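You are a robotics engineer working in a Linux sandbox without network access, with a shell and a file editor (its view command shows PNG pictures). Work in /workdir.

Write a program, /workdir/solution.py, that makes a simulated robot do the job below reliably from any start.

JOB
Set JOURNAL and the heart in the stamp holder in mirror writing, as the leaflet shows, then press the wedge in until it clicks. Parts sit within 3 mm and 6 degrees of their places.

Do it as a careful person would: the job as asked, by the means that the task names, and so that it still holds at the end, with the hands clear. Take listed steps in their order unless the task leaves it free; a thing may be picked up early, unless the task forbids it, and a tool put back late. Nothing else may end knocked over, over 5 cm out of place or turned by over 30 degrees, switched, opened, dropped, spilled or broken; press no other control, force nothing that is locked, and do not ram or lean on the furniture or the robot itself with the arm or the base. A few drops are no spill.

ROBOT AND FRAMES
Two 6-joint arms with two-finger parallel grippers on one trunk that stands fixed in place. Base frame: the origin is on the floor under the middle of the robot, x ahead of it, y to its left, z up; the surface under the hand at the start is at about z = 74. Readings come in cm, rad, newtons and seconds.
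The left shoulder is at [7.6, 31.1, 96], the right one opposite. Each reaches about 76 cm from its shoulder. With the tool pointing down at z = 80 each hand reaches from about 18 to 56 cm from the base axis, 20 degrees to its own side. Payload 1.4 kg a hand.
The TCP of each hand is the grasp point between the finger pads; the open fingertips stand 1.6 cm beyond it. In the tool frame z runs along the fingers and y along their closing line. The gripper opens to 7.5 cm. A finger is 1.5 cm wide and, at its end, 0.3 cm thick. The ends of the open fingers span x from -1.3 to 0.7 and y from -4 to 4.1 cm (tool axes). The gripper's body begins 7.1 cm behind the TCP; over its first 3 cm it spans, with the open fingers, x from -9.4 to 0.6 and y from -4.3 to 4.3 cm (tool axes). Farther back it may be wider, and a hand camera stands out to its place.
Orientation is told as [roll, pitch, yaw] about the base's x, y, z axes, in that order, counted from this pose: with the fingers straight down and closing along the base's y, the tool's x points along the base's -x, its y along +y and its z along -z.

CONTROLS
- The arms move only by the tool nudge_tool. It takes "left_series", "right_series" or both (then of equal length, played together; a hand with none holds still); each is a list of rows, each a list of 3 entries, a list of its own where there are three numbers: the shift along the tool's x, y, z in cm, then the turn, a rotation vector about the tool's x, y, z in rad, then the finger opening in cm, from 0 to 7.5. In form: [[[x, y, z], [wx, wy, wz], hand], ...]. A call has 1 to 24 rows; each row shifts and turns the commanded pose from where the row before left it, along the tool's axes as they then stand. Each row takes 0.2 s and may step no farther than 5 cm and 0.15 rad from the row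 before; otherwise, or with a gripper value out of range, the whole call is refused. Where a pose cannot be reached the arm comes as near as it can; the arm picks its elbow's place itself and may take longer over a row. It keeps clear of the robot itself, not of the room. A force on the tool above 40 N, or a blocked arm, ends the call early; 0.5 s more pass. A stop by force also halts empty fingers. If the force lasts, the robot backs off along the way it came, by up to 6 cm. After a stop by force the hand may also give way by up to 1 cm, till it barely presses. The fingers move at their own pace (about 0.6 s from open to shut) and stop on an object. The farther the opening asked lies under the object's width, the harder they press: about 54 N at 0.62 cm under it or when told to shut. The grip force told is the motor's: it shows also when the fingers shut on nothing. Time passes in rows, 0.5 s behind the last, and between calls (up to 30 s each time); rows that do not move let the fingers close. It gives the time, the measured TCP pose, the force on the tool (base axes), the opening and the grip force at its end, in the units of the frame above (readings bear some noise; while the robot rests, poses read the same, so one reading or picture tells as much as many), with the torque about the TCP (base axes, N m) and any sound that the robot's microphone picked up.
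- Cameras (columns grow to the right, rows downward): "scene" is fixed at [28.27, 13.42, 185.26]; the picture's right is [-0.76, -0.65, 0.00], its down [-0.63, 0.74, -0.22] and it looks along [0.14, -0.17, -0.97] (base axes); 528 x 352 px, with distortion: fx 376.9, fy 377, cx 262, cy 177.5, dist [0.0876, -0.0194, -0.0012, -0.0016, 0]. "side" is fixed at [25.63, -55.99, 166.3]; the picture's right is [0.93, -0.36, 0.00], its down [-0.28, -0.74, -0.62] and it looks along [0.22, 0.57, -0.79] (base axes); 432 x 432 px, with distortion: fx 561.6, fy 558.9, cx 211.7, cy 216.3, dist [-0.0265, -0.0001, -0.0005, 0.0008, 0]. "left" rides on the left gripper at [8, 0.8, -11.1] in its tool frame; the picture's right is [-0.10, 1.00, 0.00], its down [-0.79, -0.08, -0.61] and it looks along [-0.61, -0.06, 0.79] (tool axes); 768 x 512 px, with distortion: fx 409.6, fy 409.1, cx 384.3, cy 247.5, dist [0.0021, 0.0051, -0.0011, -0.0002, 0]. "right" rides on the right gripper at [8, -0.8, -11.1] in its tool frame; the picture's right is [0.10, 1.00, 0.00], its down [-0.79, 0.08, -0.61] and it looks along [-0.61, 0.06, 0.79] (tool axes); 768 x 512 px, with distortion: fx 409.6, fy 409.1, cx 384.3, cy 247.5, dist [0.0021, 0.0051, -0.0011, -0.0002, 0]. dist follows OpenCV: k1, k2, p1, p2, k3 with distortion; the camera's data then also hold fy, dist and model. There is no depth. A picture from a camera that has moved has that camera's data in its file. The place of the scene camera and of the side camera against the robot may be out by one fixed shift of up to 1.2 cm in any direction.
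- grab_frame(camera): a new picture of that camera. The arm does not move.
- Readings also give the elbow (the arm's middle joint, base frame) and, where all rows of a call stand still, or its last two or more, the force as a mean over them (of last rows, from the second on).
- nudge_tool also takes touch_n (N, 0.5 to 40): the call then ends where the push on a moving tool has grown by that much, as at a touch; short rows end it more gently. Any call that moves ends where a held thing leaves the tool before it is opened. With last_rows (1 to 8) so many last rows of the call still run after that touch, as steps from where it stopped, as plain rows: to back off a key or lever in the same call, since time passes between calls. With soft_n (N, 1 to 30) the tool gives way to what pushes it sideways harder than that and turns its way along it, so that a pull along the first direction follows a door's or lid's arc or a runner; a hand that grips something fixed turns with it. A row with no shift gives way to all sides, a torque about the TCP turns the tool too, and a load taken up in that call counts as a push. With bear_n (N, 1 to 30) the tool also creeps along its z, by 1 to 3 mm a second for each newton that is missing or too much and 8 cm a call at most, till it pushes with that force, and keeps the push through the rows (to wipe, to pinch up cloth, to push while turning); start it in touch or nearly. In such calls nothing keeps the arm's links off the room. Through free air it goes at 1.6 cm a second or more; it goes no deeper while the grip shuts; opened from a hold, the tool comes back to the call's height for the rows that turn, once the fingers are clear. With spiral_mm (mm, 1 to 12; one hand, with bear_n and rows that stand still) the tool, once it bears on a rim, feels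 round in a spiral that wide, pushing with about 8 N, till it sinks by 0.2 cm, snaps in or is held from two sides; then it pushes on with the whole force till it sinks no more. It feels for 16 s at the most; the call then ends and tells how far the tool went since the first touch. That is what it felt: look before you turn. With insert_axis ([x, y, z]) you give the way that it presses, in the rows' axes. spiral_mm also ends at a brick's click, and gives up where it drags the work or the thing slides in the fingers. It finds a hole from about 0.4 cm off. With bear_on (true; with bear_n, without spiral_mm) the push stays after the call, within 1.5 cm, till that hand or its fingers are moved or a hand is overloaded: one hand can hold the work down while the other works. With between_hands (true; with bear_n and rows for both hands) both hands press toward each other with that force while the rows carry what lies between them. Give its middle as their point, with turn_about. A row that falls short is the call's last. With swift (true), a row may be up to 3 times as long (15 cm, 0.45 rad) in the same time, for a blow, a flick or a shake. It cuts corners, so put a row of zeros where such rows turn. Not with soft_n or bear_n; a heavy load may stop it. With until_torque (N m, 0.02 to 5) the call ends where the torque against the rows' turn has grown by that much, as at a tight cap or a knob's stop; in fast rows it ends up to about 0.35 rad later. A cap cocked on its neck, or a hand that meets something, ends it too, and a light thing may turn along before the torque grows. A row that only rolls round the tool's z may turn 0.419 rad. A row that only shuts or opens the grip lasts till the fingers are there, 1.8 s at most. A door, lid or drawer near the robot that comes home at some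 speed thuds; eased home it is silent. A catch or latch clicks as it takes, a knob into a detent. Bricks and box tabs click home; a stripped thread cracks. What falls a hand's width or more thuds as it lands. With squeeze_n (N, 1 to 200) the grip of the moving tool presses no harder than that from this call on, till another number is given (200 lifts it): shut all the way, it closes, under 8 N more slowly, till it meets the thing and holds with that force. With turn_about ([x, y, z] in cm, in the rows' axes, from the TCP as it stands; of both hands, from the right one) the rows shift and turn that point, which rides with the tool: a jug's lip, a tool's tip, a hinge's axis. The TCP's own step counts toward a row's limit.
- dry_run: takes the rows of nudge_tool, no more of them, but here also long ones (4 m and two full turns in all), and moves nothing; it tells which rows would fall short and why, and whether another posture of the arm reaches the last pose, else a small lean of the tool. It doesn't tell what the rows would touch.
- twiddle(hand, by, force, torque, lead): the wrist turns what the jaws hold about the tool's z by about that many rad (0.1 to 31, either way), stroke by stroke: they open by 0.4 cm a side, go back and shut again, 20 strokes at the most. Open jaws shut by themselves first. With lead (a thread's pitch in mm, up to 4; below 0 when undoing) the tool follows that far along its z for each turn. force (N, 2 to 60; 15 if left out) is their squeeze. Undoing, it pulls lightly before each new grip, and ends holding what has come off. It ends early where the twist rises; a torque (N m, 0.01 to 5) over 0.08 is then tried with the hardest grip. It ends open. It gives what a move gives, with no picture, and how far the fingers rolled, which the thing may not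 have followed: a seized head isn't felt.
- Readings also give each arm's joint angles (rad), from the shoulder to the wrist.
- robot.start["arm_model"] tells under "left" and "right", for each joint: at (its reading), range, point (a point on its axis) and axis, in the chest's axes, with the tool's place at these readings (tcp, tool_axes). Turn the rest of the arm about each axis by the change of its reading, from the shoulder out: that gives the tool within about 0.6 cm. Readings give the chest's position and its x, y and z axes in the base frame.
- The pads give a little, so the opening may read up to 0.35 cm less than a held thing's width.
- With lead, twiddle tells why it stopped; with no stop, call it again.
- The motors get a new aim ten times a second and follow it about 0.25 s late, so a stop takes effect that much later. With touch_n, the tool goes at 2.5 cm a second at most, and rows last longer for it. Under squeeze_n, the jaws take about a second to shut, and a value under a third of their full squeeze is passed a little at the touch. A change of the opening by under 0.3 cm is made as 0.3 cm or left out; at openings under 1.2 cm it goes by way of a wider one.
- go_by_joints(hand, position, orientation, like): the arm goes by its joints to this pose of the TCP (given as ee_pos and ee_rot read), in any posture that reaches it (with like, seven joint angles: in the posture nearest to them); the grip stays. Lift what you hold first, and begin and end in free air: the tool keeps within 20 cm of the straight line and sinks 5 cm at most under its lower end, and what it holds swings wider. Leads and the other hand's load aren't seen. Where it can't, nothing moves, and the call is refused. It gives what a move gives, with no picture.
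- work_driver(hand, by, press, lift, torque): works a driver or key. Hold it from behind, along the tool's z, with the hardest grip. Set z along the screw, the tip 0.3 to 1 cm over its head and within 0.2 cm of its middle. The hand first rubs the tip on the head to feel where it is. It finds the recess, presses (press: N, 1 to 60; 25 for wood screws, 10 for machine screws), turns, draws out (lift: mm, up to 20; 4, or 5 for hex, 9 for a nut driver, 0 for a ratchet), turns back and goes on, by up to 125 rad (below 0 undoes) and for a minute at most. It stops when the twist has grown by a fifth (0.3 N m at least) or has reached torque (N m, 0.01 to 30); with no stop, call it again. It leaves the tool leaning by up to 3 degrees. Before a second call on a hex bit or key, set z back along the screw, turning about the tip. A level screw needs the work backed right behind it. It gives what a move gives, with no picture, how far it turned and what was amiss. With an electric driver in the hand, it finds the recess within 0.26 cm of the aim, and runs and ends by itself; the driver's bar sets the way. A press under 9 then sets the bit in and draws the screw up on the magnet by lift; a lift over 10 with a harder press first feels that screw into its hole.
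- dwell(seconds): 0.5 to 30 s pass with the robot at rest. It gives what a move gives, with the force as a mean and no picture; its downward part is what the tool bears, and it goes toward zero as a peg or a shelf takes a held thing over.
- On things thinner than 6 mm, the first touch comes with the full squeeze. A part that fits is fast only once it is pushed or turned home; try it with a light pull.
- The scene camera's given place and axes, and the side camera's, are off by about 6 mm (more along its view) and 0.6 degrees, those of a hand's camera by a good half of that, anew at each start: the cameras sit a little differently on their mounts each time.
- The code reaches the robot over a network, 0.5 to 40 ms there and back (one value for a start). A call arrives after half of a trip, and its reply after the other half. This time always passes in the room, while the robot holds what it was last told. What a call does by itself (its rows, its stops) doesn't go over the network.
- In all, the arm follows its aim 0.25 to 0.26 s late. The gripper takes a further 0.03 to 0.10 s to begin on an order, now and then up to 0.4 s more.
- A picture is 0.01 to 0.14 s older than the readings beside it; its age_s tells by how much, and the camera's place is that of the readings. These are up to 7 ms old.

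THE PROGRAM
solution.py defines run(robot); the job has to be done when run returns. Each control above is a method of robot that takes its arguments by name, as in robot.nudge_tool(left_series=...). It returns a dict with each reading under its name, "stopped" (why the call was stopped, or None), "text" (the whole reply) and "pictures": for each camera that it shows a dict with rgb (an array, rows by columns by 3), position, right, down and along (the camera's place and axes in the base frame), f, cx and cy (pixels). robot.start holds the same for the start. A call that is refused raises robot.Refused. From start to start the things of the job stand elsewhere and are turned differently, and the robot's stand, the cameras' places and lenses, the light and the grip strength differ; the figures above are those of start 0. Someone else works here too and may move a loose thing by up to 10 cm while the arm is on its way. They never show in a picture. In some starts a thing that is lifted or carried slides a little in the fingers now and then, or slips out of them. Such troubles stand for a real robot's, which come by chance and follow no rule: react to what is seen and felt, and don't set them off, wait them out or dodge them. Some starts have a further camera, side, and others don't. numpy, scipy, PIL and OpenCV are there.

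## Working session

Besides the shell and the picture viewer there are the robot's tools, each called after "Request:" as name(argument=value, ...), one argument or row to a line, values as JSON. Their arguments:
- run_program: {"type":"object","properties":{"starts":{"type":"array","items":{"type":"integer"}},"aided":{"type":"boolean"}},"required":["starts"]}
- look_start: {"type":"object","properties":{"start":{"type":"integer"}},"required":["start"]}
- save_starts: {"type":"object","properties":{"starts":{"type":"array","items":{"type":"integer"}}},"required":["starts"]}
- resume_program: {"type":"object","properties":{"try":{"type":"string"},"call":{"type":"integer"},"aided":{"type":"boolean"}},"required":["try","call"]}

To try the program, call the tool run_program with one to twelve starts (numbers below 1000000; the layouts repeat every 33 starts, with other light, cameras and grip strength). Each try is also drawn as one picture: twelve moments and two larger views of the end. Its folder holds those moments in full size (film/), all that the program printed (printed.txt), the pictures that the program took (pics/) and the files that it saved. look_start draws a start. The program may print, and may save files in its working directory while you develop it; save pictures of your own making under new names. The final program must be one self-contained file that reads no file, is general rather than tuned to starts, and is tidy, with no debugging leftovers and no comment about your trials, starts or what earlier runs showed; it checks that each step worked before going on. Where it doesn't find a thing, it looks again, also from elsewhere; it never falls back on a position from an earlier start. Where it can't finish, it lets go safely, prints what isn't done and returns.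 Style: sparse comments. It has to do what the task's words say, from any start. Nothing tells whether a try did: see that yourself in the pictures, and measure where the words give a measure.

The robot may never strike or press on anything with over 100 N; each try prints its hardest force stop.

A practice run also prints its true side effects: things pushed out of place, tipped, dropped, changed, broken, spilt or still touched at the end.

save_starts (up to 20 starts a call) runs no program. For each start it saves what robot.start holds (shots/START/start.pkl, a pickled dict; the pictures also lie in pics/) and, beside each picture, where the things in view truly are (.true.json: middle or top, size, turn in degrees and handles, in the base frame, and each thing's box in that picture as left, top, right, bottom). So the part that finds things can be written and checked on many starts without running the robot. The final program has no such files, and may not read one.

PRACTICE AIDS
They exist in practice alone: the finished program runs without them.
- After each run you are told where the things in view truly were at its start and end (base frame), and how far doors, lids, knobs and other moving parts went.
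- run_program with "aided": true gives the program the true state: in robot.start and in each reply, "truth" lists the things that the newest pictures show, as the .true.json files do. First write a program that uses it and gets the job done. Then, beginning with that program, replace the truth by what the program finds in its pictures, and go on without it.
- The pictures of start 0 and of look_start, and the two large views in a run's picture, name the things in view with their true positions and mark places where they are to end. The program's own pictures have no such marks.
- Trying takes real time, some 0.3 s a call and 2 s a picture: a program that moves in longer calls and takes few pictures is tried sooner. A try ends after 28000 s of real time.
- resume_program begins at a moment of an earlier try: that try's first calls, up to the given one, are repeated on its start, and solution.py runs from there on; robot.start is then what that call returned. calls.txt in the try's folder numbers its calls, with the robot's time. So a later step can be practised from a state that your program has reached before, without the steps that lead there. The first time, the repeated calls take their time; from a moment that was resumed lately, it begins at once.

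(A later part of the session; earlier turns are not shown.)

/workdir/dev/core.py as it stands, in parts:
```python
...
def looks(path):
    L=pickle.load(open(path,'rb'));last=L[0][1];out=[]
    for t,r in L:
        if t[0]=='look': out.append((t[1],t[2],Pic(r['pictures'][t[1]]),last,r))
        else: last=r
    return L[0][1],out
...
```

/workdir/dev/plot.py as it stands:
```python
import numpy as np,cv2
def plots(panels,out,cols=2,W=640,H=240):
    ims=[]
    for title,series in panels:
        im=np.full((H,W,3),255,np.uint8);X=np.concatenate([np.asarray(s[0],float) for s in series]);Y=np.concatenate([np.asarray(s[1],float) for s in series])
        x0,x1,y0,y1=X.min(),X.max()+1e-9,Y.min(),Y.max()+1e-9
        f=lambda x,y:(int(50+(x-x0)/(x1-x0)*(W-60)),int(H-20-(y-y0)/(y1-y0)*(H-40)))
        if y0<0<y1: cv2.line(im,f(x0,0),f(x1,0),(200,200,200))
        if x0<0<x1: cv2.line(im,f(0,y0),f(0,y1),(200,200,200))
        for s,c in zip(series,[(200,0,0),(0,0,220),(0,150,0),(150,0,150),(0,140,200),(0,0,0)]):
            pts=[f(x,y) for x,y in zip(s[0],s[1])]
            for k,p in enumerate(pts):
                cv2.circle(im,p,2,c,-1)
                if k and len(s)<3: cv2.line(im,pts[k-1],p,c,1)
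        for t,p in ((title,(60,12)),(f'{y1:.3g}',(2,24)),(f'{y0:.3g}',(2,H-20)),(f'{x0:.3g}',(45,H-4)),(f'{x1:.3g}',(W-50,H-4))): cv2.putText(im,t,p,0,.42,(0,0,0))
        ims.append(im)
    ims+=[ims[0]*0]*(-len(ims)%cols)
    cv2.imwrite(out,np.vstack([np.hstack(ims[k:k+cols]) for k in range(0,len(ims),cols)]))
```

```bash
cd /workdir; cat dev/exlib.py; cat dev/fing.py; cat dev/dims.py; cat dev/dims3.py
```

```text
import numpy as np, pickle, time
from scipy.spatial.transform import Rotation as Ro
R0=np.diag([-1.,1,-1])
def rot(rpy): return Ro.from_euler('xyz',rpy).as_matrix()@R0
LOG=[]
def keep(tag,r):
    LOG.append((tag,{k:v for k,v in r.items()}))
    return r
def save():
    pickle.dump(LOG,open('log.pkl','wb'))
class Arm:
    def __init__(s,robot,side):
        s.r=robot;s.side=side;st=robot.start
        s.p=np.array(st[side+'_ee_pos'],float);s.R=rot(st[side+'_ee_rot']);s.o=min(7.5,st[side+'_opening']);s.last=st
    def rows(s,p,R,o,step=4.0,turn=0.14):
        p=np.array(p,float);w=Ro.from_matrix(s.R.T@R).as_rotvec()
        n=int(max(1,np.ceil(np.linalg.norm(p-s.p)/step),np.ceil(np.linalg.norm(w)/turn)))
        out=[];Rk=s.R.copy();dR=Ro.from_rotvec(w/n).as_matrix()
        for i in range(n):
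            out.append([list(map(float,Rk.T@(p-s.p)/n)),list(map(float,w/n)),float(o)]);Rk=Rk@dR
        return out
    def go(s,p,R=None,o=None,step=4.0,still=0,**kw):
        R=s.R if R is None else R;o=s.o if o is None else o
        rows=s.rows(p,R,o,step)+[[[0,0,0],[0,0,0],float(o)]]*still
        for i in range(0,len(rows),24):
            r=s.r.nudge_tool(**{s.side+'_series':rows[i:i+24]},**kw)
        s.p=np.array(p,float);s.R=R;s.o=o;s.last=r
        keep(('move',s.side,s.p.copy(),s.R.copy()),r)
        m=np.array(r[s.side+'_ee_pos']);e=Ro.from_matrix(rot(r[s.side+'_ee_rot'])@R.T).as_rotvec()
        print(s.side,'t',r['time_s'],'cmd',np.round(s.p,2),'err',np.round(m-s.p,2),np.round(np.degrees(e),1),'F',r[s.side+'_wrist_force'],'o',r[s.side+'_opening'],r['stopped'],list(r.get('pictures',{})))
        return r
    def look(s,tag=''):
        return keep(('look',s.side,tag),s.r.grab_frame(camera=s.side))
import sys;sys.path.insert(0,'dev')
from core import *
from scipy.optimize import least_squares
from scipy.sparse import lil_matrix
data=[];mounts=[];given=[]
for s in range(33):
    st=pickle.load(open(f'shots/{s}/start.pkl','rb'))
    for side in ('left','right'):
        p=Pic(st['pictures'][side]);given.append(inv(tool(st,side))@p.T);data.append((2*s+(side=='right'),p,7.5))
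for s in (23,8,29):
    st,ls=looks(f'runs/007_start{s}/log.pkl')
    for side,tag,p,last,r in ls:
        if tag=='grip' and 1<last[side+'_opening']<7: data.append((2*s+(side=='right'),p,last[side+'_opening']))
p=data[16][1];G=given[16]
def tri(a,b,sg):
    ra=G[:3,:3]@p.ray([a])[0];rb=G[:3,:3]@p.ray([b])[0]
    x=np.linalg.lstsq(np.c_[ra,-rb],np.array([0,sg*(7.5-3.04)/2,0]),rcond=None)[0]
    return G[:3,3]+x[0]*ra-[0,sg*3.75,0]
A=[tri(*x,-1) for x in [((289,350),(350,343)),((288,222),(347,216)),((281,201),(342,195)),((274,200),(336,195)),((241,246),(311,241)),((116,363),(209,357)),((99,392),(199,386))]]
B=[tri(*x,1) for x in [((509,340),(443,346)),((489,205),(427,210)),((491,182),(427,188)),((498,181),(434,186)),((535,222),(459,230)),((650,306),(548,315)),((692,366),(575,373))]]
print(np.round(A,2),np.round(B,2),sep='\n')
V=(np.array(A)*[1,-1,1]+np.array(B))/2
V=np.array([V[0],V[0]*.4+V[1]*.6,V[1],V[2],V[3],V[4],V[5]])
def samples(V,o):
    P=[];D=[];S=[]
    for sg in (-1,1):
        W=V*[1,sg,1]+[0,sg*o/2,0]
        for k,n in enumerate((8,6,4,1,8,10)):
            t=(np.arange(n)+1)/(n+1)
            P.append(W[k]+t[:,None]*(W[k+1]-W[k]));D.append(np.tile(W[k+1]-W[k],(n,1)));S.append(np.full(n,sg))
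    return np.vstack(P),np.vstack(D),np.concatenate(S)
X=np.zeros((66,6));X0=X.copy()
for it,r in enumerate((22,14,8,4,3,2,2)):
    obs=[]
    for m,p,o in data:
        C=inv(given[m]@ex(X[m]));P,D,S=samples(V,o);uv=p.px(ap(C,P));d=p.px(ap(C,P+1e-3*D))-uv;d/=np.linalg.norm(d,axis=1)[:,None]
        n=np.c_[d[:,1],-d[:,0]]*S[:,None]
        off,g=search(p.im,uv,n,r,1);obs.append((uv+n*off[:,None],n,(g>12)*1.))
    def res(x):
        W=x[:21].reshape(7,3);Y=x[21:].reshape(66,6);o_=[]
        for (m,p,o),(q,n,w) in zip(data,obs):
            o_.append(((p.px(ap(inv(given[m]@ex(Y[m])),samples(W,o)[0]))-q)*n).sum(1)*w/0.3)
        return np.concatenate(o_+[(Y/[.5,.5,.5,.008,.008,.008]).ravel(),(W-V).ravel()/(0.01 if it<2 else 0.3)])
    N=len(obs[0][2]);sp=lil_matrix((len(data)*N+396+21,417))
    for i,(m,_,_) in enumerate(data): sp[i*N:i*N+N,:21]=1;sp[i*N:i*N+N,21+6*m:27+6*m]=1
    for i in range(396): sp[len(data)*N+i,21+i]=1
    for i in range(21): sp[len(data)*N+396+i,i]=1
    o=least_squares(res,np.r_[V.ravel(),X.ravel()],jac_sparsity=sp,loss='soft_l1',x_scale='jac',max_nfev=12)
    V=o.x[:21].reshape(7,3);X=o.x[21:].reshape(66,6);e=np.abs(o.fun[:len(data)*N])*.3;print(r,np.median(e[e>0]),np.percentile(e[e>0],95),(e>0).mean())
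print(np.round(V,3));print(np.round(X.mean(0),3),np.round(X.std(0),4))
M=np.array([lg(given[m]@ex(X[m])) for m in range(66)])
for k in (0,1): print(np.round(M[k::2].mean(0),3),np.round(M[k::2].std(0),3),np.round(M[k::2,:3].min(0),2),np.round(M[k::2,:3].max(0),2))
pickle.dump((V,[given[m]@ex(X[m]) for m in range(66)]),open('tmp/fing.pkl','wb'))
import sys;sys.path.insert(0,'dev')
from core import *
st,ls=looks('runs/006_start23/log.pkl')
mount=MOUNTS[46]
def model(d):
    W,w,e1,e2,f,H,L=d
    E=ring(-L,L,-W,W,H)+ring(-L,L,-W,W,0)+posts(-L,L,-W,W,0,H)+ring(e1,e2,-w,w,H)+[((e2,y,H),(L,y,H)) for y in(-w,w)]+ring(e1,e2,-w,w,f)+posts(e1,e2,-w,w,f,H)
    B=[[(-L,-W,0),(L,W,f)],[(-L,-W,0),(L,-w,H)],[(-L,w,0),(L,W,H)],[(-L,-W,0),(e1,W,H)],[(e2,-W,0),(L,W,H)]]
    return np.array(E,float),np.array(B,float)
d=np.array([1.8,1.0,-7,7,0.6,2.1,8.2]);Hw=T_(rz(np.radians(21)),[40.6,0,74])
ls=[l for l in ls if l[1]!='grip'];Cs=[]
for side,tag,p,last,r in ls:
    C=inv(tool(last,side)@mount)@Hw;m=gmask(p,mount,7.5);E,B=model(d)
    a,b,l=chroma(p);im=p.im;p._im=np.repeat(cv2.GaussianBlur((a>0.3).astype(np.float32),(0,0),1)[...,None]*100,3,2)
    for r_ in (50,30,12,6,3,2):
        if r_==3:p._im=im
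        EE=E if r_<=3 else E[:12]
        i,t,q,n,w=measure(p,C,EE,B,r_,m);P=EE[i,0]+t[:,None]*(EE[i,1]-EE[i,0])
        x=gn(lambda x:(((p.px(ap(C@ex(x),P))-q)*n).sum(1)*w/(r_/6),x/([1,1,1,.03,.03,.03] if r_>3 else 1)),np.zeros(6));C=C@ex(x)
    Cs.append(C)
for it in range(4):
    E,B=model(d);ob=[measure(l[2],C,E,B,2.5,gmask(l[2],mount,7.5)) for l,C in zip(ls[:7],Cs)]
    def f(x):
        E,_=model(x[:7]);o=[]
        for k,(i,t,q,n,w) in enumerate(ob): o.append(((ls[k][2].px(ap(Cs[k]@ex(x[7+6*k:13+6*k]),E[i,0]+t[:,None]*(E[i,1]-E[i,0])))-q)*n).sum(1)*w/.3)
        return np.concatenate(o),np.array([(x[6]-8.2)*1e3])
    x=gn(f,np.r_[d,np.zeros(42)]);d=x[:7];print(np.round(d,3),np.median(np.abs(f(x)[0]))*.3)
    for k in range(7): Cs[k]=Cs[k]@ex(x[7+6*k:13+6*k])
E,B=model(d)
for k,((side,tag,p,last,r),C) in enumerate(zip(ls,Cs)):
    for r_ in (2,2):
        i,t,q,n,w=measure(p,C,E,B,r_,gmask(p,mount,7.5));P=E[i,0]+t[:,None]*(E[i,1]-E[i,0])
        C=C@ex(gn(lambda x:(((p.px(ap(C@ex(x),P))-q)*n).sum(1)*w/.3,x),np.zeros(6)))
    Tt=Hw@inv(C)@inv(mount);Tr=tool(last,side)
    if k<8 or k%2: print(k,np.round(Tr[:3,3],2),np.round(Tt[:3,3]-Tr[:3,3],2),np.round(np.degrees(Ro.from_matrix(Tt[:3,:3]@Tr[:3,:3].T).as_rotvec()),1))
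import sys;sys.path.insert(0,'dev')
np_=__import__('numpy');np_.set_printoptions(suppress=True,linewidth=160)
from core import *
NAMES={'left':['j','o','a','n','l','e'],'right':['t','w','s','h','r','u']}
GRID=np.array([(5.5,3),(5.5,-3),(-5.5,3),(0,-3),(-5.5,-3),(0,3)]),np.array([(5.5,3),(5.5,-3),(0,3),(0,-3),(-5.5,3),(-5.5,-3)])
full={'h':'heart block','w':'locking wedge'}
W=dict(j=1.2,o=1.7,a=1.6,n=1.7,l=1.4,e=1.5,t=1.4,w=1.4,s=1.3,h=1.5,r=1.6,u=1.6)
def block(w,d,wedge=False):
    D,hw,ins,hp,c,ch,hh=d;w=w/2
    if wedge:
        E=ring(-w,w,-D,D,hh)+posts(-w,w,-D,D,ch,hh)+ring(-w+c,w-c,-D,D,0)+[((s*(w-c),y,0),(s*w,y,ch)) for s in(-1,1) for y in(-D,D)]+[((s*w,-D,ch),(s*w,D,ch)) for s in(-1,1)]
        return np.array(E,float),np.array([[(-w,-D,ch),(w,D,hh)],[(-w+c,-D,0),(w-c,D,hh)]])
    E=ring(-w,w,-D,D,0)+posts(-w,w,-D,D,0,2.2)+ring(-w+ins,w-ins,-D+ins,D-ins,hp)+ring(-w,w,-D,D,hw)
    return np.array(E,float),np.array([[(-w,-D,0),(w,D,hw)],[(-w+ins,-D+ins,0),(w-ins,D-ins,hp)]])
d=np.array([.9,2.25,.03,2.4,.25,.5,2.2]);obs=[]
for s in (8,29,23):
    st,ls=looks(f'runs/007_start{s}/log.pkl')
    for side,tag,p,last,r in ls:
        if tag!='tray':continue
        T={t['name']:t for t in r['truth']};nm=NAMES[side];G=GRID[side=='right'];mount=MOUNTS[2*s+(side=='right')]
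        T0={t['name']:t for t in st['truth']}
        P=np.array([T0[full.get(n,f'letter {n} block')]['centre'][:2] for n in nm]);c=P.mean(0);z=((P-c)@[1,1j]*np.conj(G@[1,1j])).sum();Tw=T_(rz(np.angle(z)),[*c,74.4])
        use=[k for k,n in enumerate(nm) if not(s==23 and n=='n')]
        m=gmask(p,mount,7.5);a,b,l=chroma(p);pk=cv2.morphologyEx(((a>.4)&(a+b>.13)&(a<.75)&(l>-.75)&~m).astype(np.uint8),cv2.MORPH_CLOSE,np.ones((7,7)))
        n_,lab,stt,cen=cv2.connectedComponentsWithStats(pk);cen=cen[1:][stt[1:,4]>150]
        C=inv(tool(last,side)@mount)@Tw;top=np.array([[*G[k],2.4] for k in use if nm[k]!='w']);uv=p.px(ap(C,top))
        if len(cen)<3: continue
        best=max(((np.maximum(0,25-np.linalg.norm(uv[:,None]+(c_-u)-cen[None],axis=2).min(1)).sum(),tuple(c_-u)) for u in uv for c_ in cen if np.linalg.norm(c_-u)<60),default=None)
        dd=np.linalg.norm(uv[:,None]+np.array(best[1])-cen[None],axis=2);ok=dd.min(1)<18
        if ok.sum()<4: continue
        C=C@ex(gn(lambda x:((p.px(ap(C@ex(x),top[ok]))-cen[dd.argmin(1)][ok]).ravel()/2,x/[2,2,2,.1,.1,.1]),np.zeros(6),8,3))
        obs.append(dict(s=s,side=side,p=p,last=last,C=C,Tw=Tw,m=m,mount=mount,b=[(nm[k],np.r_[G[k],0]) for k in use]))
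keys=list(W)
def meas(o,r): 
    out=[]
    for n,g in o['b']:
        E,B=block(W[n],d,n=='w');eye=inv(o['C']@T_(p=g))[:3,3];use=np.arange(len(E))
        if n!='w':
            near=np.array([eye[1]<-1.5,eye[0]>1.5,eye[1]>1.5,eye[0]<-1.5]);use=np.flatnonzero(np.r_[np.ones(8,bool),~near,near])
        m=measure(o['p'],o['C']@T_(p=g),E[use],B,r,o['m'],0.3);out.append((n,g,use[m[0]])+m[1:])
    return out
def resid(o,ms,C,W,d):
    out=[]
    for n,g,i,t,q,nn,w in ms:
        E,_=block(W[n],d,n=='w');out.append(((o['p'].px(ap(C,g+E[i,0]+t[:,None]*(E[i,1]-E[i,0])))-q)*nn).sum(1)*w/.4)
    return np.concatenate(out)
for it,r in enumerate((5,3,2,2,2,2)):
    A=0;bb=0;med=[]
    for o in obs:
        ms=meas(o,r);o['C']=o['C']@ex(gn(lambda x:(resid(o,ms,o['C']@ex(x),W,d),x),np.zeros(6),3))
        if it<2: continue
        f=lambda x:resid(o,ms,o['C']@ex(x[:6]),{k:W[k]+x[6+j] for j,k in enumerate(keys)},d+x[18:]);e=f(np.zeros(25));J=np.array([(f(v*1e-4)-e)/1e-4 for v in np.eye(25)]).T
        w=1/(1+e**2);H=J.T@(J*w[:,None]);g=J.T@(w*e);S=H[6:,:6]@inv(H[:6,:6]);A=A+H[6:,6:]-S@H[:6,6:];bb=bb+g[6:]-S@g[:6];o['med']=np.median(np.abs(e))*.4;med.append(o['med'])
    if it>=2:
        x=-np.linalg.solve(A+np.eye(19),bb);W={k:W[k]+x[j] for j,k in enumerate(keys)};d=d+x[12:]
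print({k:round(float(v),3) for k,v in W.items()},np.round(d,3),np.median(med),len(obs))
out=[]
for o in obs:
    Tt=o['Tw']@inv(o['C'])@inv(o['mount']);Tr=tool(o['last'],o['side']);out.append((o['s'],o['side'],Tt,Tr,o['last'][o['side']+'_joint angles'],o['med']))
    if 0: print(o['side'],np.round(out[-1][4],2)[[0,1,3,4,5,6]],np.round(Tt[:3,3]-Tr[:3,3],2),np.round(np.degrees(Ro.from_matrix(Tt[:3,:3]@Tr[:3,:3].T).as_rotvec()),1),round(o['med'],2))
pickle.dump(out,open('tmp/poses.pkl','wb'))

G={};S={}
for o in obs:
    if o['med']>.15: continue
    im=o['p'].rgb.astype(np.float32)
    for n,g in o['b']:
        if n=='w': continue
        def warp(P):
            uv=o['p'].px(ap(o['C'],P+g)).astype(np.float32)
            if uv.min()<0 or uv[...,0].max()>766 or uv[...,1].max()>510 or o['m'][uv[...,1].astype(int),uv[...,0].astype(int)].any(): return None
            return cv2.remap(im,uv[...,0],uv[...,1],cv2.INTER_LINEAR)
        y,x=np.mgrid[.89:-.89:90j,-.89:.89:90j];eye=inv(o['C'])[:3,3]-g
        v=warp(np.dstack([x,y,0*x+2.46]))
        if v is not None: G.setdefault(n,[]).append(v)
        for sg in (-1,1):
            if sg*eye[1]>7:
                v=warp(np.dstack([-sg*x,0*x+sg*.9,1.2+y*1.35]))
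                if v is not None: S.setdefault((n,sg),[]).append(v)
G={k:np.mean(v,0) for k,v in G.items()};pickle.dump(G,open('tmp/glyphs.pkl','wb'))
rows=[np.hstack(list(G.values()))]+[np.hstack([np.mean(S[n,sg],0) if (n,sg) in S else G[n]*0 for n in G]) for sg in (-1,1)]
cv2.imwrite('tmp/a.png',cv2.resize(np.vstack(rows)[...,::-1]*1.3,None,fx=1.3,fy=1.3))
```

View /workdir/start0/pics/000_scene.png

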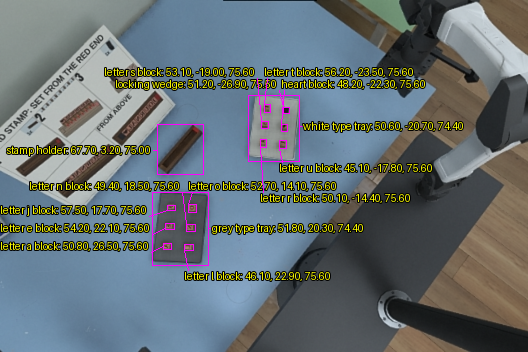

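```bash
cd /workdir; cat dev/mont.py; ls runs/007_start8 runs/007_start8/pics | head -30; ls runs/006_start23/pics | head -50; cat shots/3/pics/000_scene.true.json | head -c 2500; python - <<'E'
import pickle,numpy as np
st=pickle.load(open('shots/3/start.pkl','rb'))
print(st.keys()); print(st['pictures'].keys()); print(st['text'][:1500])
E
```

```text
import sys,cv2,numpy as np
out,cols,scale=sys.argv[1],int(sys.argv[2]),float(sys.argv[3])
ims=[]
for f in sys.argv[4:]:
    crop=None
    if ':' in f: f,c=f.split(':');crop=list(map(int,c.split(',')))
    im=cv2.imread(f)
    if crop: im=im[crop[1]:crop[3],crop[0]:crop[2]]
    im=cv2.resize(im,None,fx=scale,fy=scale,interpolation=cv2.INTER_CUBIC if scale>1 else cv2.INTER_AREA)
    cv2.putText(im,f.split('/')[-1][:-4],(4,14),0,0.5,(0,255,255),1);ims.append(im)
h=max(i.shape[0] for i in ims);w=max(i.shape[1] for i in ims)
rows=(len(ims)+cols-1)//cols
M=np.zeros((rows*h,cols*w,3),np.uint8)
for k,i in enumerate(ims): M[k//cols*h:k//cols*h+i.shape[0],k%cols*w:k%cols*w+i.shape[1]]=i
cv2.imwrite(out,M)
runs/007_start8:
calls.txt
film
film.png
log.pkl
pics
printed.txt
solution.py

runs/007_start8/pics:
000_left.json
000_left.png
000_right.json
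000_right.png
000_scene.json
000_scene.png
000_side.json
000_side.png
003_left.json
003_left.png
006_left.json
006_left.png
008_left.json
008_left.png
010_left.json
010_left.png
013_left.json
013_left.png
017_left.json
017_left.png
000_left.json
000_left.png
000_right.json
000_right.png
000_scene.json
000_scene.png
000_side.json
000_side.png
002_left.json
002_left.png
004_left.json
004_left.png
007_left.json
007_left.png
009_left.json
009_left.png
011_left.json
011_left.png
013_left.json
013_left.png
016_left.json
016_left.png
018_left.json
018_left.png
020_left.json
020_left.png
022_left.json
022_left.png
024_left.json
024_left.png
026_left.json
026_left.png
028_left.json
028_left.png
031_left.json
031_left.png
033_left.json
033_left.png
035_left.json
035_left.png
037_left.json
037_left.png
039_left.json
039_left.png
041_left.json
041_left.png
043_left.json
043_left.png
046_left.json
046_left.png
{"time_s": 0.0, "things": [{"name": "stamp holder", "centre": [49.8, 0.0, 75.0], "size": [16.4, 3.6, 2.1], "yaw": 56.0, "tilt": 0, "foot_top_z": [74.0, 76.1], "box": [247, 164, 276, 233]}, {"name": "letter j block", "centre": [51.8, 18.5, 75.6], "size": [1.2, 1.8, 2.5], "yaw": -110.0, "tilt": 0, "foot_top_z": [74.4, 76.9], "box": [208, 137, 217, 146]}, {"name": "letter o block", "centre": [46.1, 20.6, 75.6], "size": [1.7, 1.8, 2.5], "yaw": -110.0, "tilt": 0, "foot_top_z": [74.4, 76.9], "box": [185, 146, 196, 157]}, {"name": "letter u block", "centre": [51.7, -17.8, 75.6], "size": [1.6, 1.8, 2.5], "yaw": -95.0, "tilt": 0, "foot_top_z": [74.4, 76.9], "box": [316, 239, 327, 250]}, {"name": "letter r block", "centre": [57.6, -18.4, 75.6], "size": [1.6, 1.8, 2.5], "yaw": -95.0, "tilt": 0, "foot_top_z": [74.4, 76.9], "box": [335, 222, 346, 233]}, {"name": "letter n block", "centre":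 [48.0, 25.7, 75.6], "size": [1.7, 1.8, 2.5], "yaw": -110.0, "tilt": 0, "foot_top_z": [74.4, 76.9], "box": [176, 127, 187, 138]}, {"name": "letter a block", "centre": [55.6, 28.8, 75.6], "size": [1.6, 1.8, 2.5], "yaw": -110.0, "tilt": 0, "foot_top_z": [74.4, 76.9], "box": [189, 98, 199, 109]}, {"name": "letter l block", "centre": [49.9, 30.9, 75.6], "size": [1.4, 1.8, 2.5], "yaw": -110.0, "tilt": 0, "foot_top_z": [74.4, 76.9], "box": [167, 108, 177, 119]}, {"name": "heart block", "centre": [51.2, -23.3, 75.6], "size": [1.5, 1.8, 2.5], "yaw": -95.0, "tilt": 0, "foot_top_z": [74.4, 76.9], "box": [332, 258, 344, 267]}, {"name": "locking wedge", "centre": [50.7, -28.8, 75.5], "size": [1.4, 1.8, 2.2], "yaw": -95.0, "tilt": 0, "foot_top_z": [74.4, 76.6], "box": [349, 276, 360, 286]}, {"name": "letter t block", "centre": [56.6, -29.3, 75.6], "size": [1.4, 1.8, 2.5], "yaw": -95.0, "tilt": 0, "foot_top_z": [74.4, 76.9], "box": [367, 259, 379, 268]}, {"name": "white type tray", "centre": [54.2, -23.6, 74.4], "size": [20.0, 14.0, 0.9], "yaw": -95.0, "tilt": 0, "foot_top_z": [74.0, 74.9], "box": [297, 205, 397, 307]}, {"name": "letter s block", "centre": [57.1, -23.9, 75.6], "size": [1.3, 1.8, 2.5], "yaw": -95.0, "tilt": 0, "foot_top_z": [74.4, 76.9], "box": [351, 241, 362, 250]}, {"name": "grey type tray", "centre": [50.9, 24.7, 74.4], "size": [20.0, 14.0, 0.9], "yaw": -110.0, "tilt": 0, "foot_top_z": [74.0, 74.9], "box": [152, 84, 234, 175]}, {"name": "letter e block", "centre": [53.7, 23.7, 75.6], "size": [1.5, 1.8, 2.5], "yaw": -110.0, "tilt": 0, "foot_top_z": [74.4, 76.9], "box": [199, 117, dict_keys(['stopped', 'text', 'time_s', 'left_ee_pos', 'left_ee_rot', 'left_wrist_force', 'left_moment', 'left_opening', 'left_grasp_force', 'left_joint angles', 'left_elbow', 'right_ee_pos',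 'right_ee_rot', 'right_wrist_force', 'right_moment', 'right_opening', 'right_grasp_force', 'right_joint angles', 'right_elbow', 'chest position', 'chest axes', 'pictures', 'arm_model'])
dict_keys(['scene', 'right', 'left', 'side'])
time_s: 0.0
left_ee_pos: [25.84, 46.88, 101.24]
left_ee_rot: [0.014, 0.0, 0.002]
left_wrist_force: [0.5, -0.6, -0.4]
left_moment: [-0.04, 0.0, -0.01]
left_opening: 7.51
left_grasp_force: 0.1
left_joint angles: [-0.602, 0.087, 0.0, 1.606, 1.44, 1.583, -0.6]
left_elbow: [9.5, 32.39, 122.31]
right_ee_pos: [26.63, -46.17, 95.81]
right_ee_rot: [-0.011, 0.009, 0.0]
right_wrist_force: [0.0, -0.2, 0.6]
right_moment: [-0.05, 0.04, 0.01]
right_opening: 7.51
right_grasp_force: 0.1
right_joint angles: [-0.565, 0.105, 0.0, 1.805, 1.234, 1.583, -0.565]
right_elbow: [9.98, -32.51, 122.3]
chest position: [-0.0, 0.0, 96.0]
chest axes: [[1.0, 0.0, 0.0], [0.0, 1.0, 0.0], [0.0, 0.0, 1.0]]
```

```bash
cd /workdir; ls runs/007_start8/pics/*.png | wc -l; python dev/mont.py tmp/a.png 2 0.9 runs/007_start8/pics/003_left.png runs/007_start8/pics/010_left.png runs/006_start23/pics/002_left.png runs/006_start23/pics/011_left.png; ls runs/007_start8/pics/*.png | xargs -n1 basename | tr '\n' ' '
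```

```text
58
000_left.png 000_right.png 000_scene.png 000_side.png 003_left.png 006_left.png 008_left.png 010_left.png 013_left.png 017_left.png 019_left.png 021_left.png 024_left.png 026_left.png 028_left.png 030_left.png 033_left.png 035_left.png 038_left.png 040_left.png 042_left.png 044_left.png 047_left.png 049_left.png 052_left.png 054_left.png 056_left.png 059_left.png 061_left.png 063_left.png 066_left.png 071_right.png 073_right.png 076_right.png 078_right.png 080_right.png 084_right.png 087_right.png 089_right.png 091_right.png 094_right.png 096_right.png 098_right.png 100_right.png 103_right.png 105_right.png 107_right.png 109_right.png 112_right.png 114_right.png 116_right.png 118_right.png 121_right.png 123_right.png 126_right.png 128_right.png 130_right.png 133_right.png 
```

View /workdir/tmp/a.png

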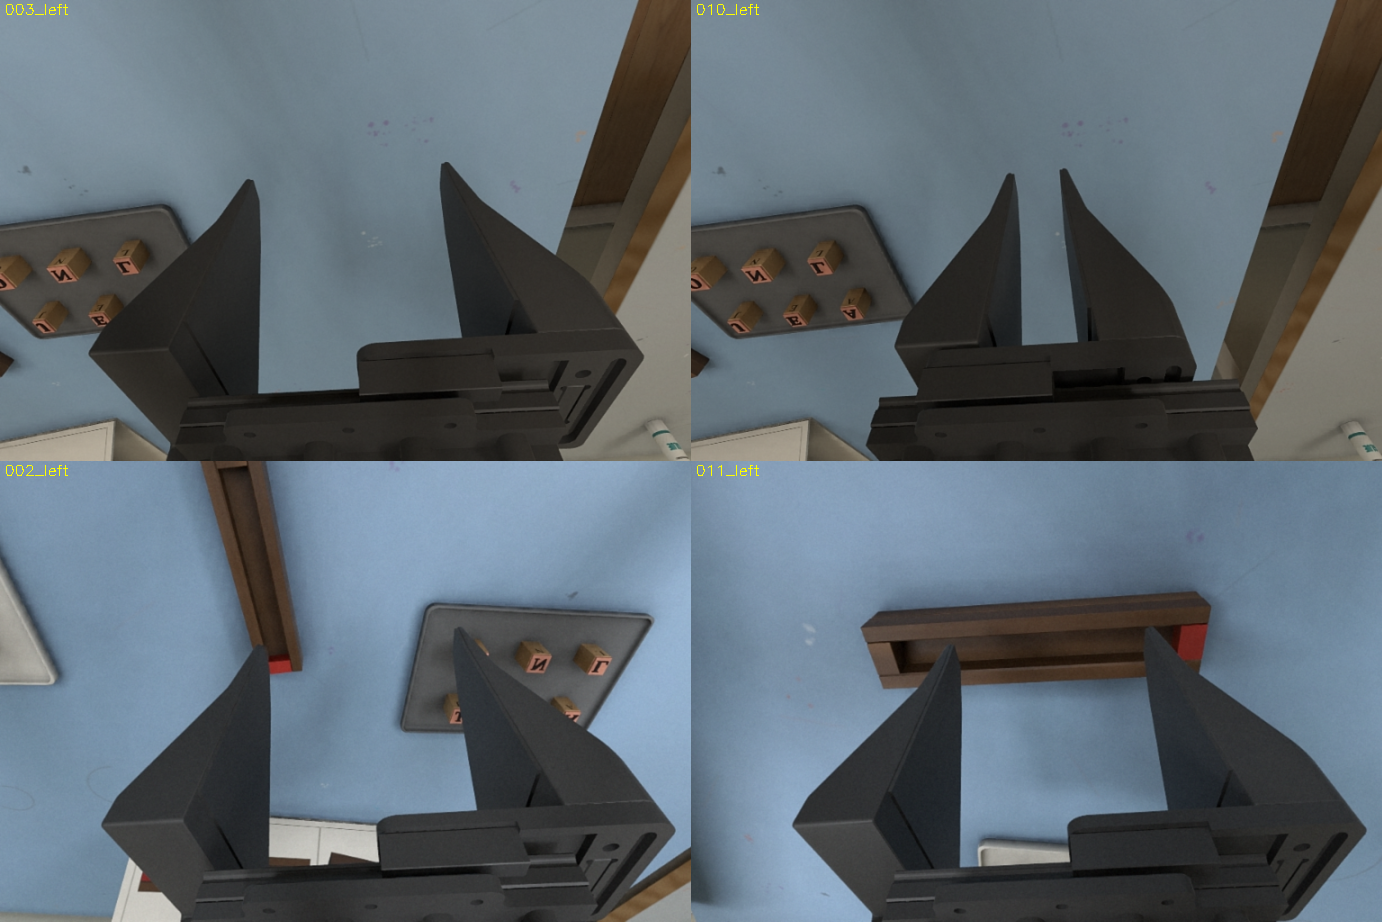

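```bash
cd /workdir; cat > dev/glyphs.py <<'E'
import pickle,numpy as np,cv2
G=pickle.load(open('tmp/glyphs.pkl','rb'))
W=dict(j=1.2,o=1.72,u=1.59,r=1.63,n=1.68,a=1.57,l=1.45,h=1.52,e=1.48,s=1.30,t=1.40)
art={}
for k,w in W.items():
    g=G[k][...,0].astype(np.float32)
    g=cv2.GaussianBlur(g,(0,0),1.0)
    x=(np.arange(18)-8.5)*0.08;y=-(np.arange(16)-7.5)*0.08
    X,Y=np.meshgrid(x,y)
    v=cv2.remap(g,((X+.89)/.02).astype(np.float32),((.89-Y)/.02).astype(np.float32),cv2.INTER_LINEAR)
    ins=np.abs(X)<w/2-0.1
    hi=np.percentile(v[ins],85);lo=np.percentile(v[ins],3)
    d=np.clip((hi-v)/(hi-lo),0,1)*ins
    art[k]=[''.join('.-+#'[int(round(3*t))] for t in r) for r in d]
ks=list(W)
out=[]
for i in range(0,11,4):
    for r in range(16): out.append(' '.join(art[k][r] for k in ks[i:i+4]))
    out.append('')
open('tmp/art.txt','w').write('\n'.join(out))
print('\n'.join(out))
E
python dev/glyphs.py
python - <<'E'
import sys;sys.path.insert(0,'dev')
from core import *
for s in (8,29):
    st,ls=looks(f'runs/007_start{s}/log.pkl')
    for side,tag,p,last,r in ls[::6]:
        im=p.im+4;k=np.log(im[...,2]/im[...,0]);m=(k>np.percentile(k[im[...,1]>70],90)-.06)&(im[...,1]>70)
        print(side,tag,np.median(p.rgb[450:500,300:450].reshape(-1,3),0),np.median(p.rgb[m],0),round(m.mean(),2),p.rgb.mean().round())
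E
```

```text
.................. ........--........ .................. ..................
....-+++++-....... ....--++++++--.... .--+++-..--++++-.. .....--++++++++-..
...--+###+-....... ...-+#++-++##+-... ..-+++-..-++##+-.. ....-++++++###+--.
....-+###-........ ..-+##--.--+##+-.. ..-++-....-+##+-.. ...-+##+--+###+-..
....-+###-........ .-+##+-....-###-.. ..-++-....-+##+-.. ...-###+---+##+-..
....-+###-........ .-###+.....-+##+.. ..-++-....-+##+-.. ...-###----+##+-..
....-+###-........ .+###-.....-+##+-. ..-++-....-+##+-.. ...-+##+---+##+-..
....-+###-........ .+###-.....-+###-. ..-++-....-+##+-.. ...-+##++-++##+-..
....-+###-........ .+###-.....-+###-. ..-++-....-+##+-.. ....-+###+####+-..
.....+###-........ .+###-.....-+###-. ..-++-....-+##+-.. ....-+####+###+-..
.....+###-........ .-###+.....-+##+.. ..-++-....-+##+-.. ....-+##+++###+-..
.....-###-........ .-+##+.....-###+.. ...++--...-+##+... ...-+###+--+##+-..
.....-###-.-+-.... ..+##+-...-+##+-.. ...-++----+###-... ...-+##+---+##+-..
.....-+##+-++-.... ..-+##+---++#+-... ...-+++--++##+-... .--+##+----+##+-..
......-+##+#+-.... ...--++++++++-.... ....--+++++++-.... .-++#+----++##+-..
.......--+++-..... .....-------...... ......------...... .------..-------..

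.................. -................. .................. .....-......-.....
.-++++-...-+++++-. -......+++-....... ........-++++++-.. ..--+++----+++-...
.--##+-..-+###+-.. -.....-+##+-...... ........--+###+-.. .--+###++++###+--.
..-++-...-####+... -.....-####+...... .........-+###-... .-+############+-.
..-++-.--#####+... -....-+####+-..... ..........+###-... .-##############-.
..-++---+#####+... -....-####+#-..... ..........+###-... .-##############-.
..-++--+###++#+... -....+###++++-.... ..........-###-... .-+############+-.
..-+#++###+--#+... -...-+###+-++-.... ..........-###-... .-+############+-.
..-+#+###+---#+... -...-###++-+#+.... ..........-###-... ..-+##########+-..
..-+#####-..-#+... -..-+####+++#+-... ..........-###-... ...-+########+-...
...+####-...-#+... -..-+###++++##-... .-.-......+###-... ....-+######+-....
...+###+....-#+... -..+###+----+#+... .--+-.....+###-... .....-++###+-.....
...+##+-....-#+... -.-+###------++-.. .--++-...-+###-... ......-++#+-......
...+#+-.....-#+-.. ---###+--...-+#-.. .--+#+----+###+-.. .......-++-.......
...++-.....-+#++-. --+####+-...-+#+-. .--+##++++####+-.. ........--........
...--......-----.. ---++++-....--+--. .-.-------------.. ..................

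.................. .......---........ ....-----------...
....+++++++++++-.. .....-+++++--..... ..-++++++++++++-..
...-+#++++####+-.. ....-++++++++-.... ..+#+++####+++#+..
...-++----+###-... ....-++---+##-.... ..++--++###+--++..
...-+-----+###-... ....-+----+##+.... ..++---+##+---++..
....------+##+-... .....----++##+.... ..--.--+##+-..--..
.....-+---+##+-... .....--++####+.... ......-+##+-......
.....-#+++###+-... ....--+#####+-.... ......-+##+-......
.....-##+####+-... ....-+#####+-..... ......-+##+-......
.....-++--+##+-... ...-+###++---..... ......-+##+-......
.....-----+##+-... ...-+##+---.--.... ......-+##+-......
...--....-+##+-... ...-+#+--..--+.... ......-+##+-......
..-+-....-+###-... ...-+#+--..-++-... ......-+##+-......
..-++-----+###-... ....-+++---+++-... .....--+##+-......
...+#+++++####+-.. .....-+++++++-.... .....-++##++-.....
...-------------.. ......-------..... .....---+----.....

left grip [44. 41. 37.] [115. 132. 143.] 0.53 97.0
left tray [37. 36. 34.] [ 97. 112. 122.] 0.45 77.0
left tray [40. 38. 36.] [100. 116. 126.] 0.39 78.0
left tray [39. 36. 33.] [104. 120. 129.] 0.49 84.0
left tray [39. 38. 35.] [104. 120. 131.] 0.53 89.0
right grip [43. 41. 38.] [129. 150. 162.] 0.66 123.0
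right tray [53. 51. 47.] [114. 130. 140.] 0.51 118.0
right tray [47. 47. 44.] [123. 141. 152.] 0.47 115.0
right tray [46. 45. 43.] [117. 134. 144.] 0.47 113.0
left grip [50. 52. 50.] [131. 161. 180.] 0.56 120.0
left tray [34. 37. 37.] [115. 140. 156.] 0.44 93.0
left tray [50. 52. 51.] [122. 150. 168.] 0.42 102.0
left tray [47. 49. 46.] [121. 148. 165.] 0.47 99.0
left tray [45. 47. 45.] [129. 158. 176.] 0.43 109.0
right grip [66. 63. 57.] [176. 201. 215.] 0.67 162.0
right tray [46. 46. 44.] [140. 161. 171.] 0.42 136.0
right tray [68. 67. 62.] [156. 178. 190.] 0.4 135.0
right tray [65. 63. 58.] [146. 167. 178.] 0.53 143.0
```

```bash
cd /workdir; python - <<'E'
import pickle,numpy as np,collections
c=collections.Counter()
for s in range(33):
    st=pickle.load(open(f'shots/{s}/start.pkl','rb'))
    for k,p in st['pictures'].items(): c[k,p.get('model'),len(p.get('dist',[])),p['rgb'].shape]+=1
print(c); print(p.keys())
E
cat runs/009_start7/solution.py | tail -30; head -12 runs/007_start8/calls.txt | cut -c1-200; cat runs/007_start8/pics/003_left.json
```

```text
Counter({('scene', 'radial', 5, (352, 528, 3)): 33, ('right', 'radial', 5, (512, 768, 3)): 33, ('left', 'radial', 5, (512, 768, 3)): 33, ('side', 'radial', 5, (432, 432, 3)): 33})
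dict_keys(['position', 'right', 'down', 'along', 'f', 'cx', 'cy', 'fy', 'dist', 'model', 'age_s', 'rgb'])
            q=np.array([az*sg,0.7,1.1,1.2,1.57,np.clip(-d*sg,-2,2)])
        q=np.array(q,float)
        for it in range(40):
            a,B,P,A=s.fk(q,True)
            e=np.r_[p-a,20*Ro.from_matrix(R@B.T).as_rotvec()]
            if np.linalg.norm(e)<0.02: break
            J=np.vstack([np.cross(A,a-P).T,20*A.T])
            dq=np.linalg.solve(J.T@J+0.5*np.eye(6),J.T@e)
            q=np.clip(q+dq*min(1,0.4/np.abs(dq).max()),s.rng[:,0],s.rng[:,1])
        return q,np.linalg.norm(e)
def run(robot):
    keep(('start',),robot.start)
    arms={s:Arm(robot,s) for s in ('left','right')}
    rng=np.random.default_rng(1)
    for side in ('left','right'):
        A=arms[side];sg=1 if side=='left' else -1
        A.go([24,sg*48,92],rot([0,0,0]))
    keep(('look','scene',''),robot.grab_frame(camera='scene'))
    for side in ('left','right'):
        A=arms[side];sg=1 if side=='left' else -1
        c=np.array([29,0,82.])
        A.go(c+[0,0,4],rot([0,0,-sg*np.pi/2]),0);A.look('w')
        for k in range(120):
            d=rng.normal(size=3)*rng.choice([0,.1,.3,.7])
            p=A.p+d if np.linalg.norm(A.p+d-c)<2.5 else c
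            mode=k%3
            A.go(p,still=(0,3,0)[mode],step=(4,4,0.1)[mode] if np.linalg.norm(p-A.p)<2.3 else 4);LOG[-1][1]['mode']=mode
            if k%10==0: keep(('dwell',side),robot.dwell(seconds=1.0))
        A.go([24,sg*48,92],rot([0,0,0]))
    save()
1 1.8 s nudge_tool
2 3.3 s nudge_tool
3 3.4 s grab_frame
4 5.1 s nudge_tool
5 5.2 s grab_frame
6 6.9 s nudge_tool
7 6.9 s grab_frame
8 8.7 s nudge_tool
9 8.7 s grab_frame
10 10.5 s nudge_tool
11 10.5 s grab_frame
12 12.3 s nudge_tool
{"position": [25.04, 44.75, 99.19], "right": [0.0904, 0.9958, 0.0084], "down": [0.7881, -0.0767, 0.6109], "along": [0.6089, -0.0485, -0.7917], "f": 409.6, "cx": 384.3, "cy": 247.5, "fy": 409.1, "dist": [0.0021, 0.0051, -0.0011, -0.0002, 0], "model": "radial", "age_s": 0.027}
```

```bash
cd /workdir; cat dev/a7.py | head -40; python - <<'E'
import json,glob,numpy as np
for s in range(33):
    T={t['name']:t for t in json.load(open(f'shots/{s}/pics/000_scene.true.json'))['things']}
    h=T.get('stamp holder');g=T.get('grey type tray');w=T.get('white type tray')
    print(s,[(t['centre'][:2],t['yaw']) if t else None for t in (h,g,w)],[k for k in T if 'block' not in k and k not in('stamp holder','grey type tray','white type tray','locking wedge')])
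E
```

```text
import sys;sys.path.insert(0,'dev')
from core import *
from plot import plots
np.set_printoptions(suppress=True,linewidth=160)
L=pickle.load(open('runs/009_start7/log.pkl','rb'));pan=[]
for side in ('left','right'):
    K=Kin(L[0][1],side);C=[];M=[];mode=[];PE=[];dw=[];prev=None
    for t,r in L:
        if t[0]=='move' and t[1]==side and 'mode' in r:
            q=np.array(r[side+'_joint angles'])[K.i];T=tool(r,side);p,R,P,A=K.fk(q,True);J=np.vstack([np.cross(A,p-P).T,A.T])
            C.append(T_(t[3],t[2]));M.append(T);mode.append(r['mode']);PE.append(T[:3,3]-t[2])
        if t[0]=='dwell' and t[1]==side: dw.append(np.array(r[side+'_ee_pos'])-prev[side+'_ee_pos'])
        if 'time_s' in r: prev=r
    tw=lambda a,b:np.linalg.solve(J,np.r_[a[:3,3]-b[:3,3],Ro.from_matrix(a[:3,:3]@b[:3,:3].T).as_rotvec()])*1e3
    e0=np.array([tw(c,m) for c,m in zip(C[1:],M[:-1])]);e1=np.array([tw(c,m) for c,m in zip(C[1:],M[1:])]);mode=np.array(mode[1:])
    print(side,np.round(q,2),'pos err',np.round(np.mean(PE,0),2),np.round(np.std(PE,0),2),'dwell',np.round(np.std(dw,0),3));print(np.round(J[:3],1))
    for k in (0,1,2,3): pan.append((f'{side} j{k}: err after vs err before (b 1row, r +still, g slow)',[(e0[mode==m,k],e1[mode==m,k],1) for m in range(3)]))
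plots([pan[k//2+4*(k%2)] for k in range(8)],'tmp/a.png',H=220)
0 [([67.7, 3.2], -88.0), ([51.8, 20.3], -53.0), ([50.6, -20.7], -56.0)] []
1 [([49.2, 13.3], 22.0), ([50.4, 30.7], -82.0), ([44.6, -7.5], -61.0)] []
2 [([55.2, -7.9], -91.0), ([42.8, 25.7], -127.0), ([42.5, -21.8], -103.0)] []
3 [([49.8, 0.0], 56.0), ([50.9, 24.7], -110.0), ([54.2, -23.6], -95.0)] []
4 [([56.4, 2.2], -174.0), ([48.8, 21.6], -125.0), ([41.2, -20.6], -69.0)] []
5 [([48.7, 2.4], 45.0), ([55.7, 28.0], -94.0), ([49.6, -21.8], -108.0)] []
6 [([62.4, -7.7], 57.0), ([47.3, 13.1], -101.0), None] []
7 [([57.5, 2.4], 104.0), ([54.5, 28.2], -95.0), ([45.4, -26.1], -93.0)] []
8 [([51.2, 0.3], -165.0), ([47.4, 19.5], -89.0), ([40.5, -16.9], -99.0)] []
9 [([53.2, 1.9], -142.0), ([46.8, 29.6], -106.0), ([47.0, -21.2], -72.0)] []
10 [([38.0, -5.6], -66.0), ([46.9, 23.5], -58.0), ([46.2, -33.0], -122.0)] []
11 [([56.3, -3.6], -163.0), ([54.6, 21.1], -60.0), ([54.5, -25.9], -102.0)] []
12 [([52.5, 11.9], 2.0), ([45.0, 30.2], -129.0), ([52.5, -10.6], -69.0)] []
13 [([63.8, 0.1], -134.0), ([55.8, 27.4], -65.0), ([49.4, -23.3], -64.0)] []
14 [([42.0, 14.6], 64.0), None, ([45.5, -22.7], -72.0)] []
15 [([44.9, -4.8], 108.0), None, ([47.8, -28.1], -72.0)] []
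16 [([48.0, -6.3], 97.0), ([42.1, 17.1], -113.0), ([51.2, -32.0], -100.0)] []
17 [([44.9, 0.1], 33.0), ([50.4, 22.2], -119.0), ([41.1, -27.5], -62.0)] []
18 [([52.8, 1.1], -24.0), ([39.6, 23.8], -130.0), ([56.5, -26.9], -57.0)] []
19 [([55.6, -2.4], -167.0), ([48.1, 18.0], -68.0), ([58.2, -24.0], -97.0)] []
20 [([57.5, 2.6], -148.0), ([57.6, 24.8], -116.0), ([51.8, -26.3], -99.0)] []
21 [([57.1, -0.3], 59.0), ([56.5, 25.7], -101.0), ([48.1, -24.8], -124.0)] []
22 [([51.4, -0.1], 130.0), ([50.3, 20.9], -87.0), ([54.6, -21.1], -81.0)] []
23 [([40.6, 0.0], 21.0), ([44.5, 24.3], -78.0), ([50.5, -26.9], -77.0)] []
24 [([68.2, -3.9], -98.0), None, None] []
25 [([68.8, -27.1], 75.0), ([43.5, 10.2], -63.0), ([43.8, -23.8], -58.0)] []
26 [([55.5, -4.0], 82.0), ([48.0, 20.6], -106.0), ([49.0, -30.7], -108.0)] []
27 [([60.5, -5.1], 70.0), ([52.1, 27.6], -101.0), ([40.4, -12.5], -111.0)] []
28 [([71.0, -23.8], -85.0), ([46.7, 9.4], -108.0), ([49.7, -32.3], -76.0)] []
29 [([48.0, 3.1], -177.0), ([44.0, 22.9], -109.0), ([45.4, -27.9], -81.0)] []
30 [([64.6, -17.6], 75.0), ([44.4, 8.3], -99.0), ([44.2, -24.0], -112.0)] []
31 [([58.4, -2.5], -86.0), ([51.6, 17.9], -87.0), ([50.7, -24.7], -127.0)] []
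32 [([48.8, 1.2], -172.0), ([48.1, 33.4], -112.0), ([54.6, -21.1], -125.0)] []
```

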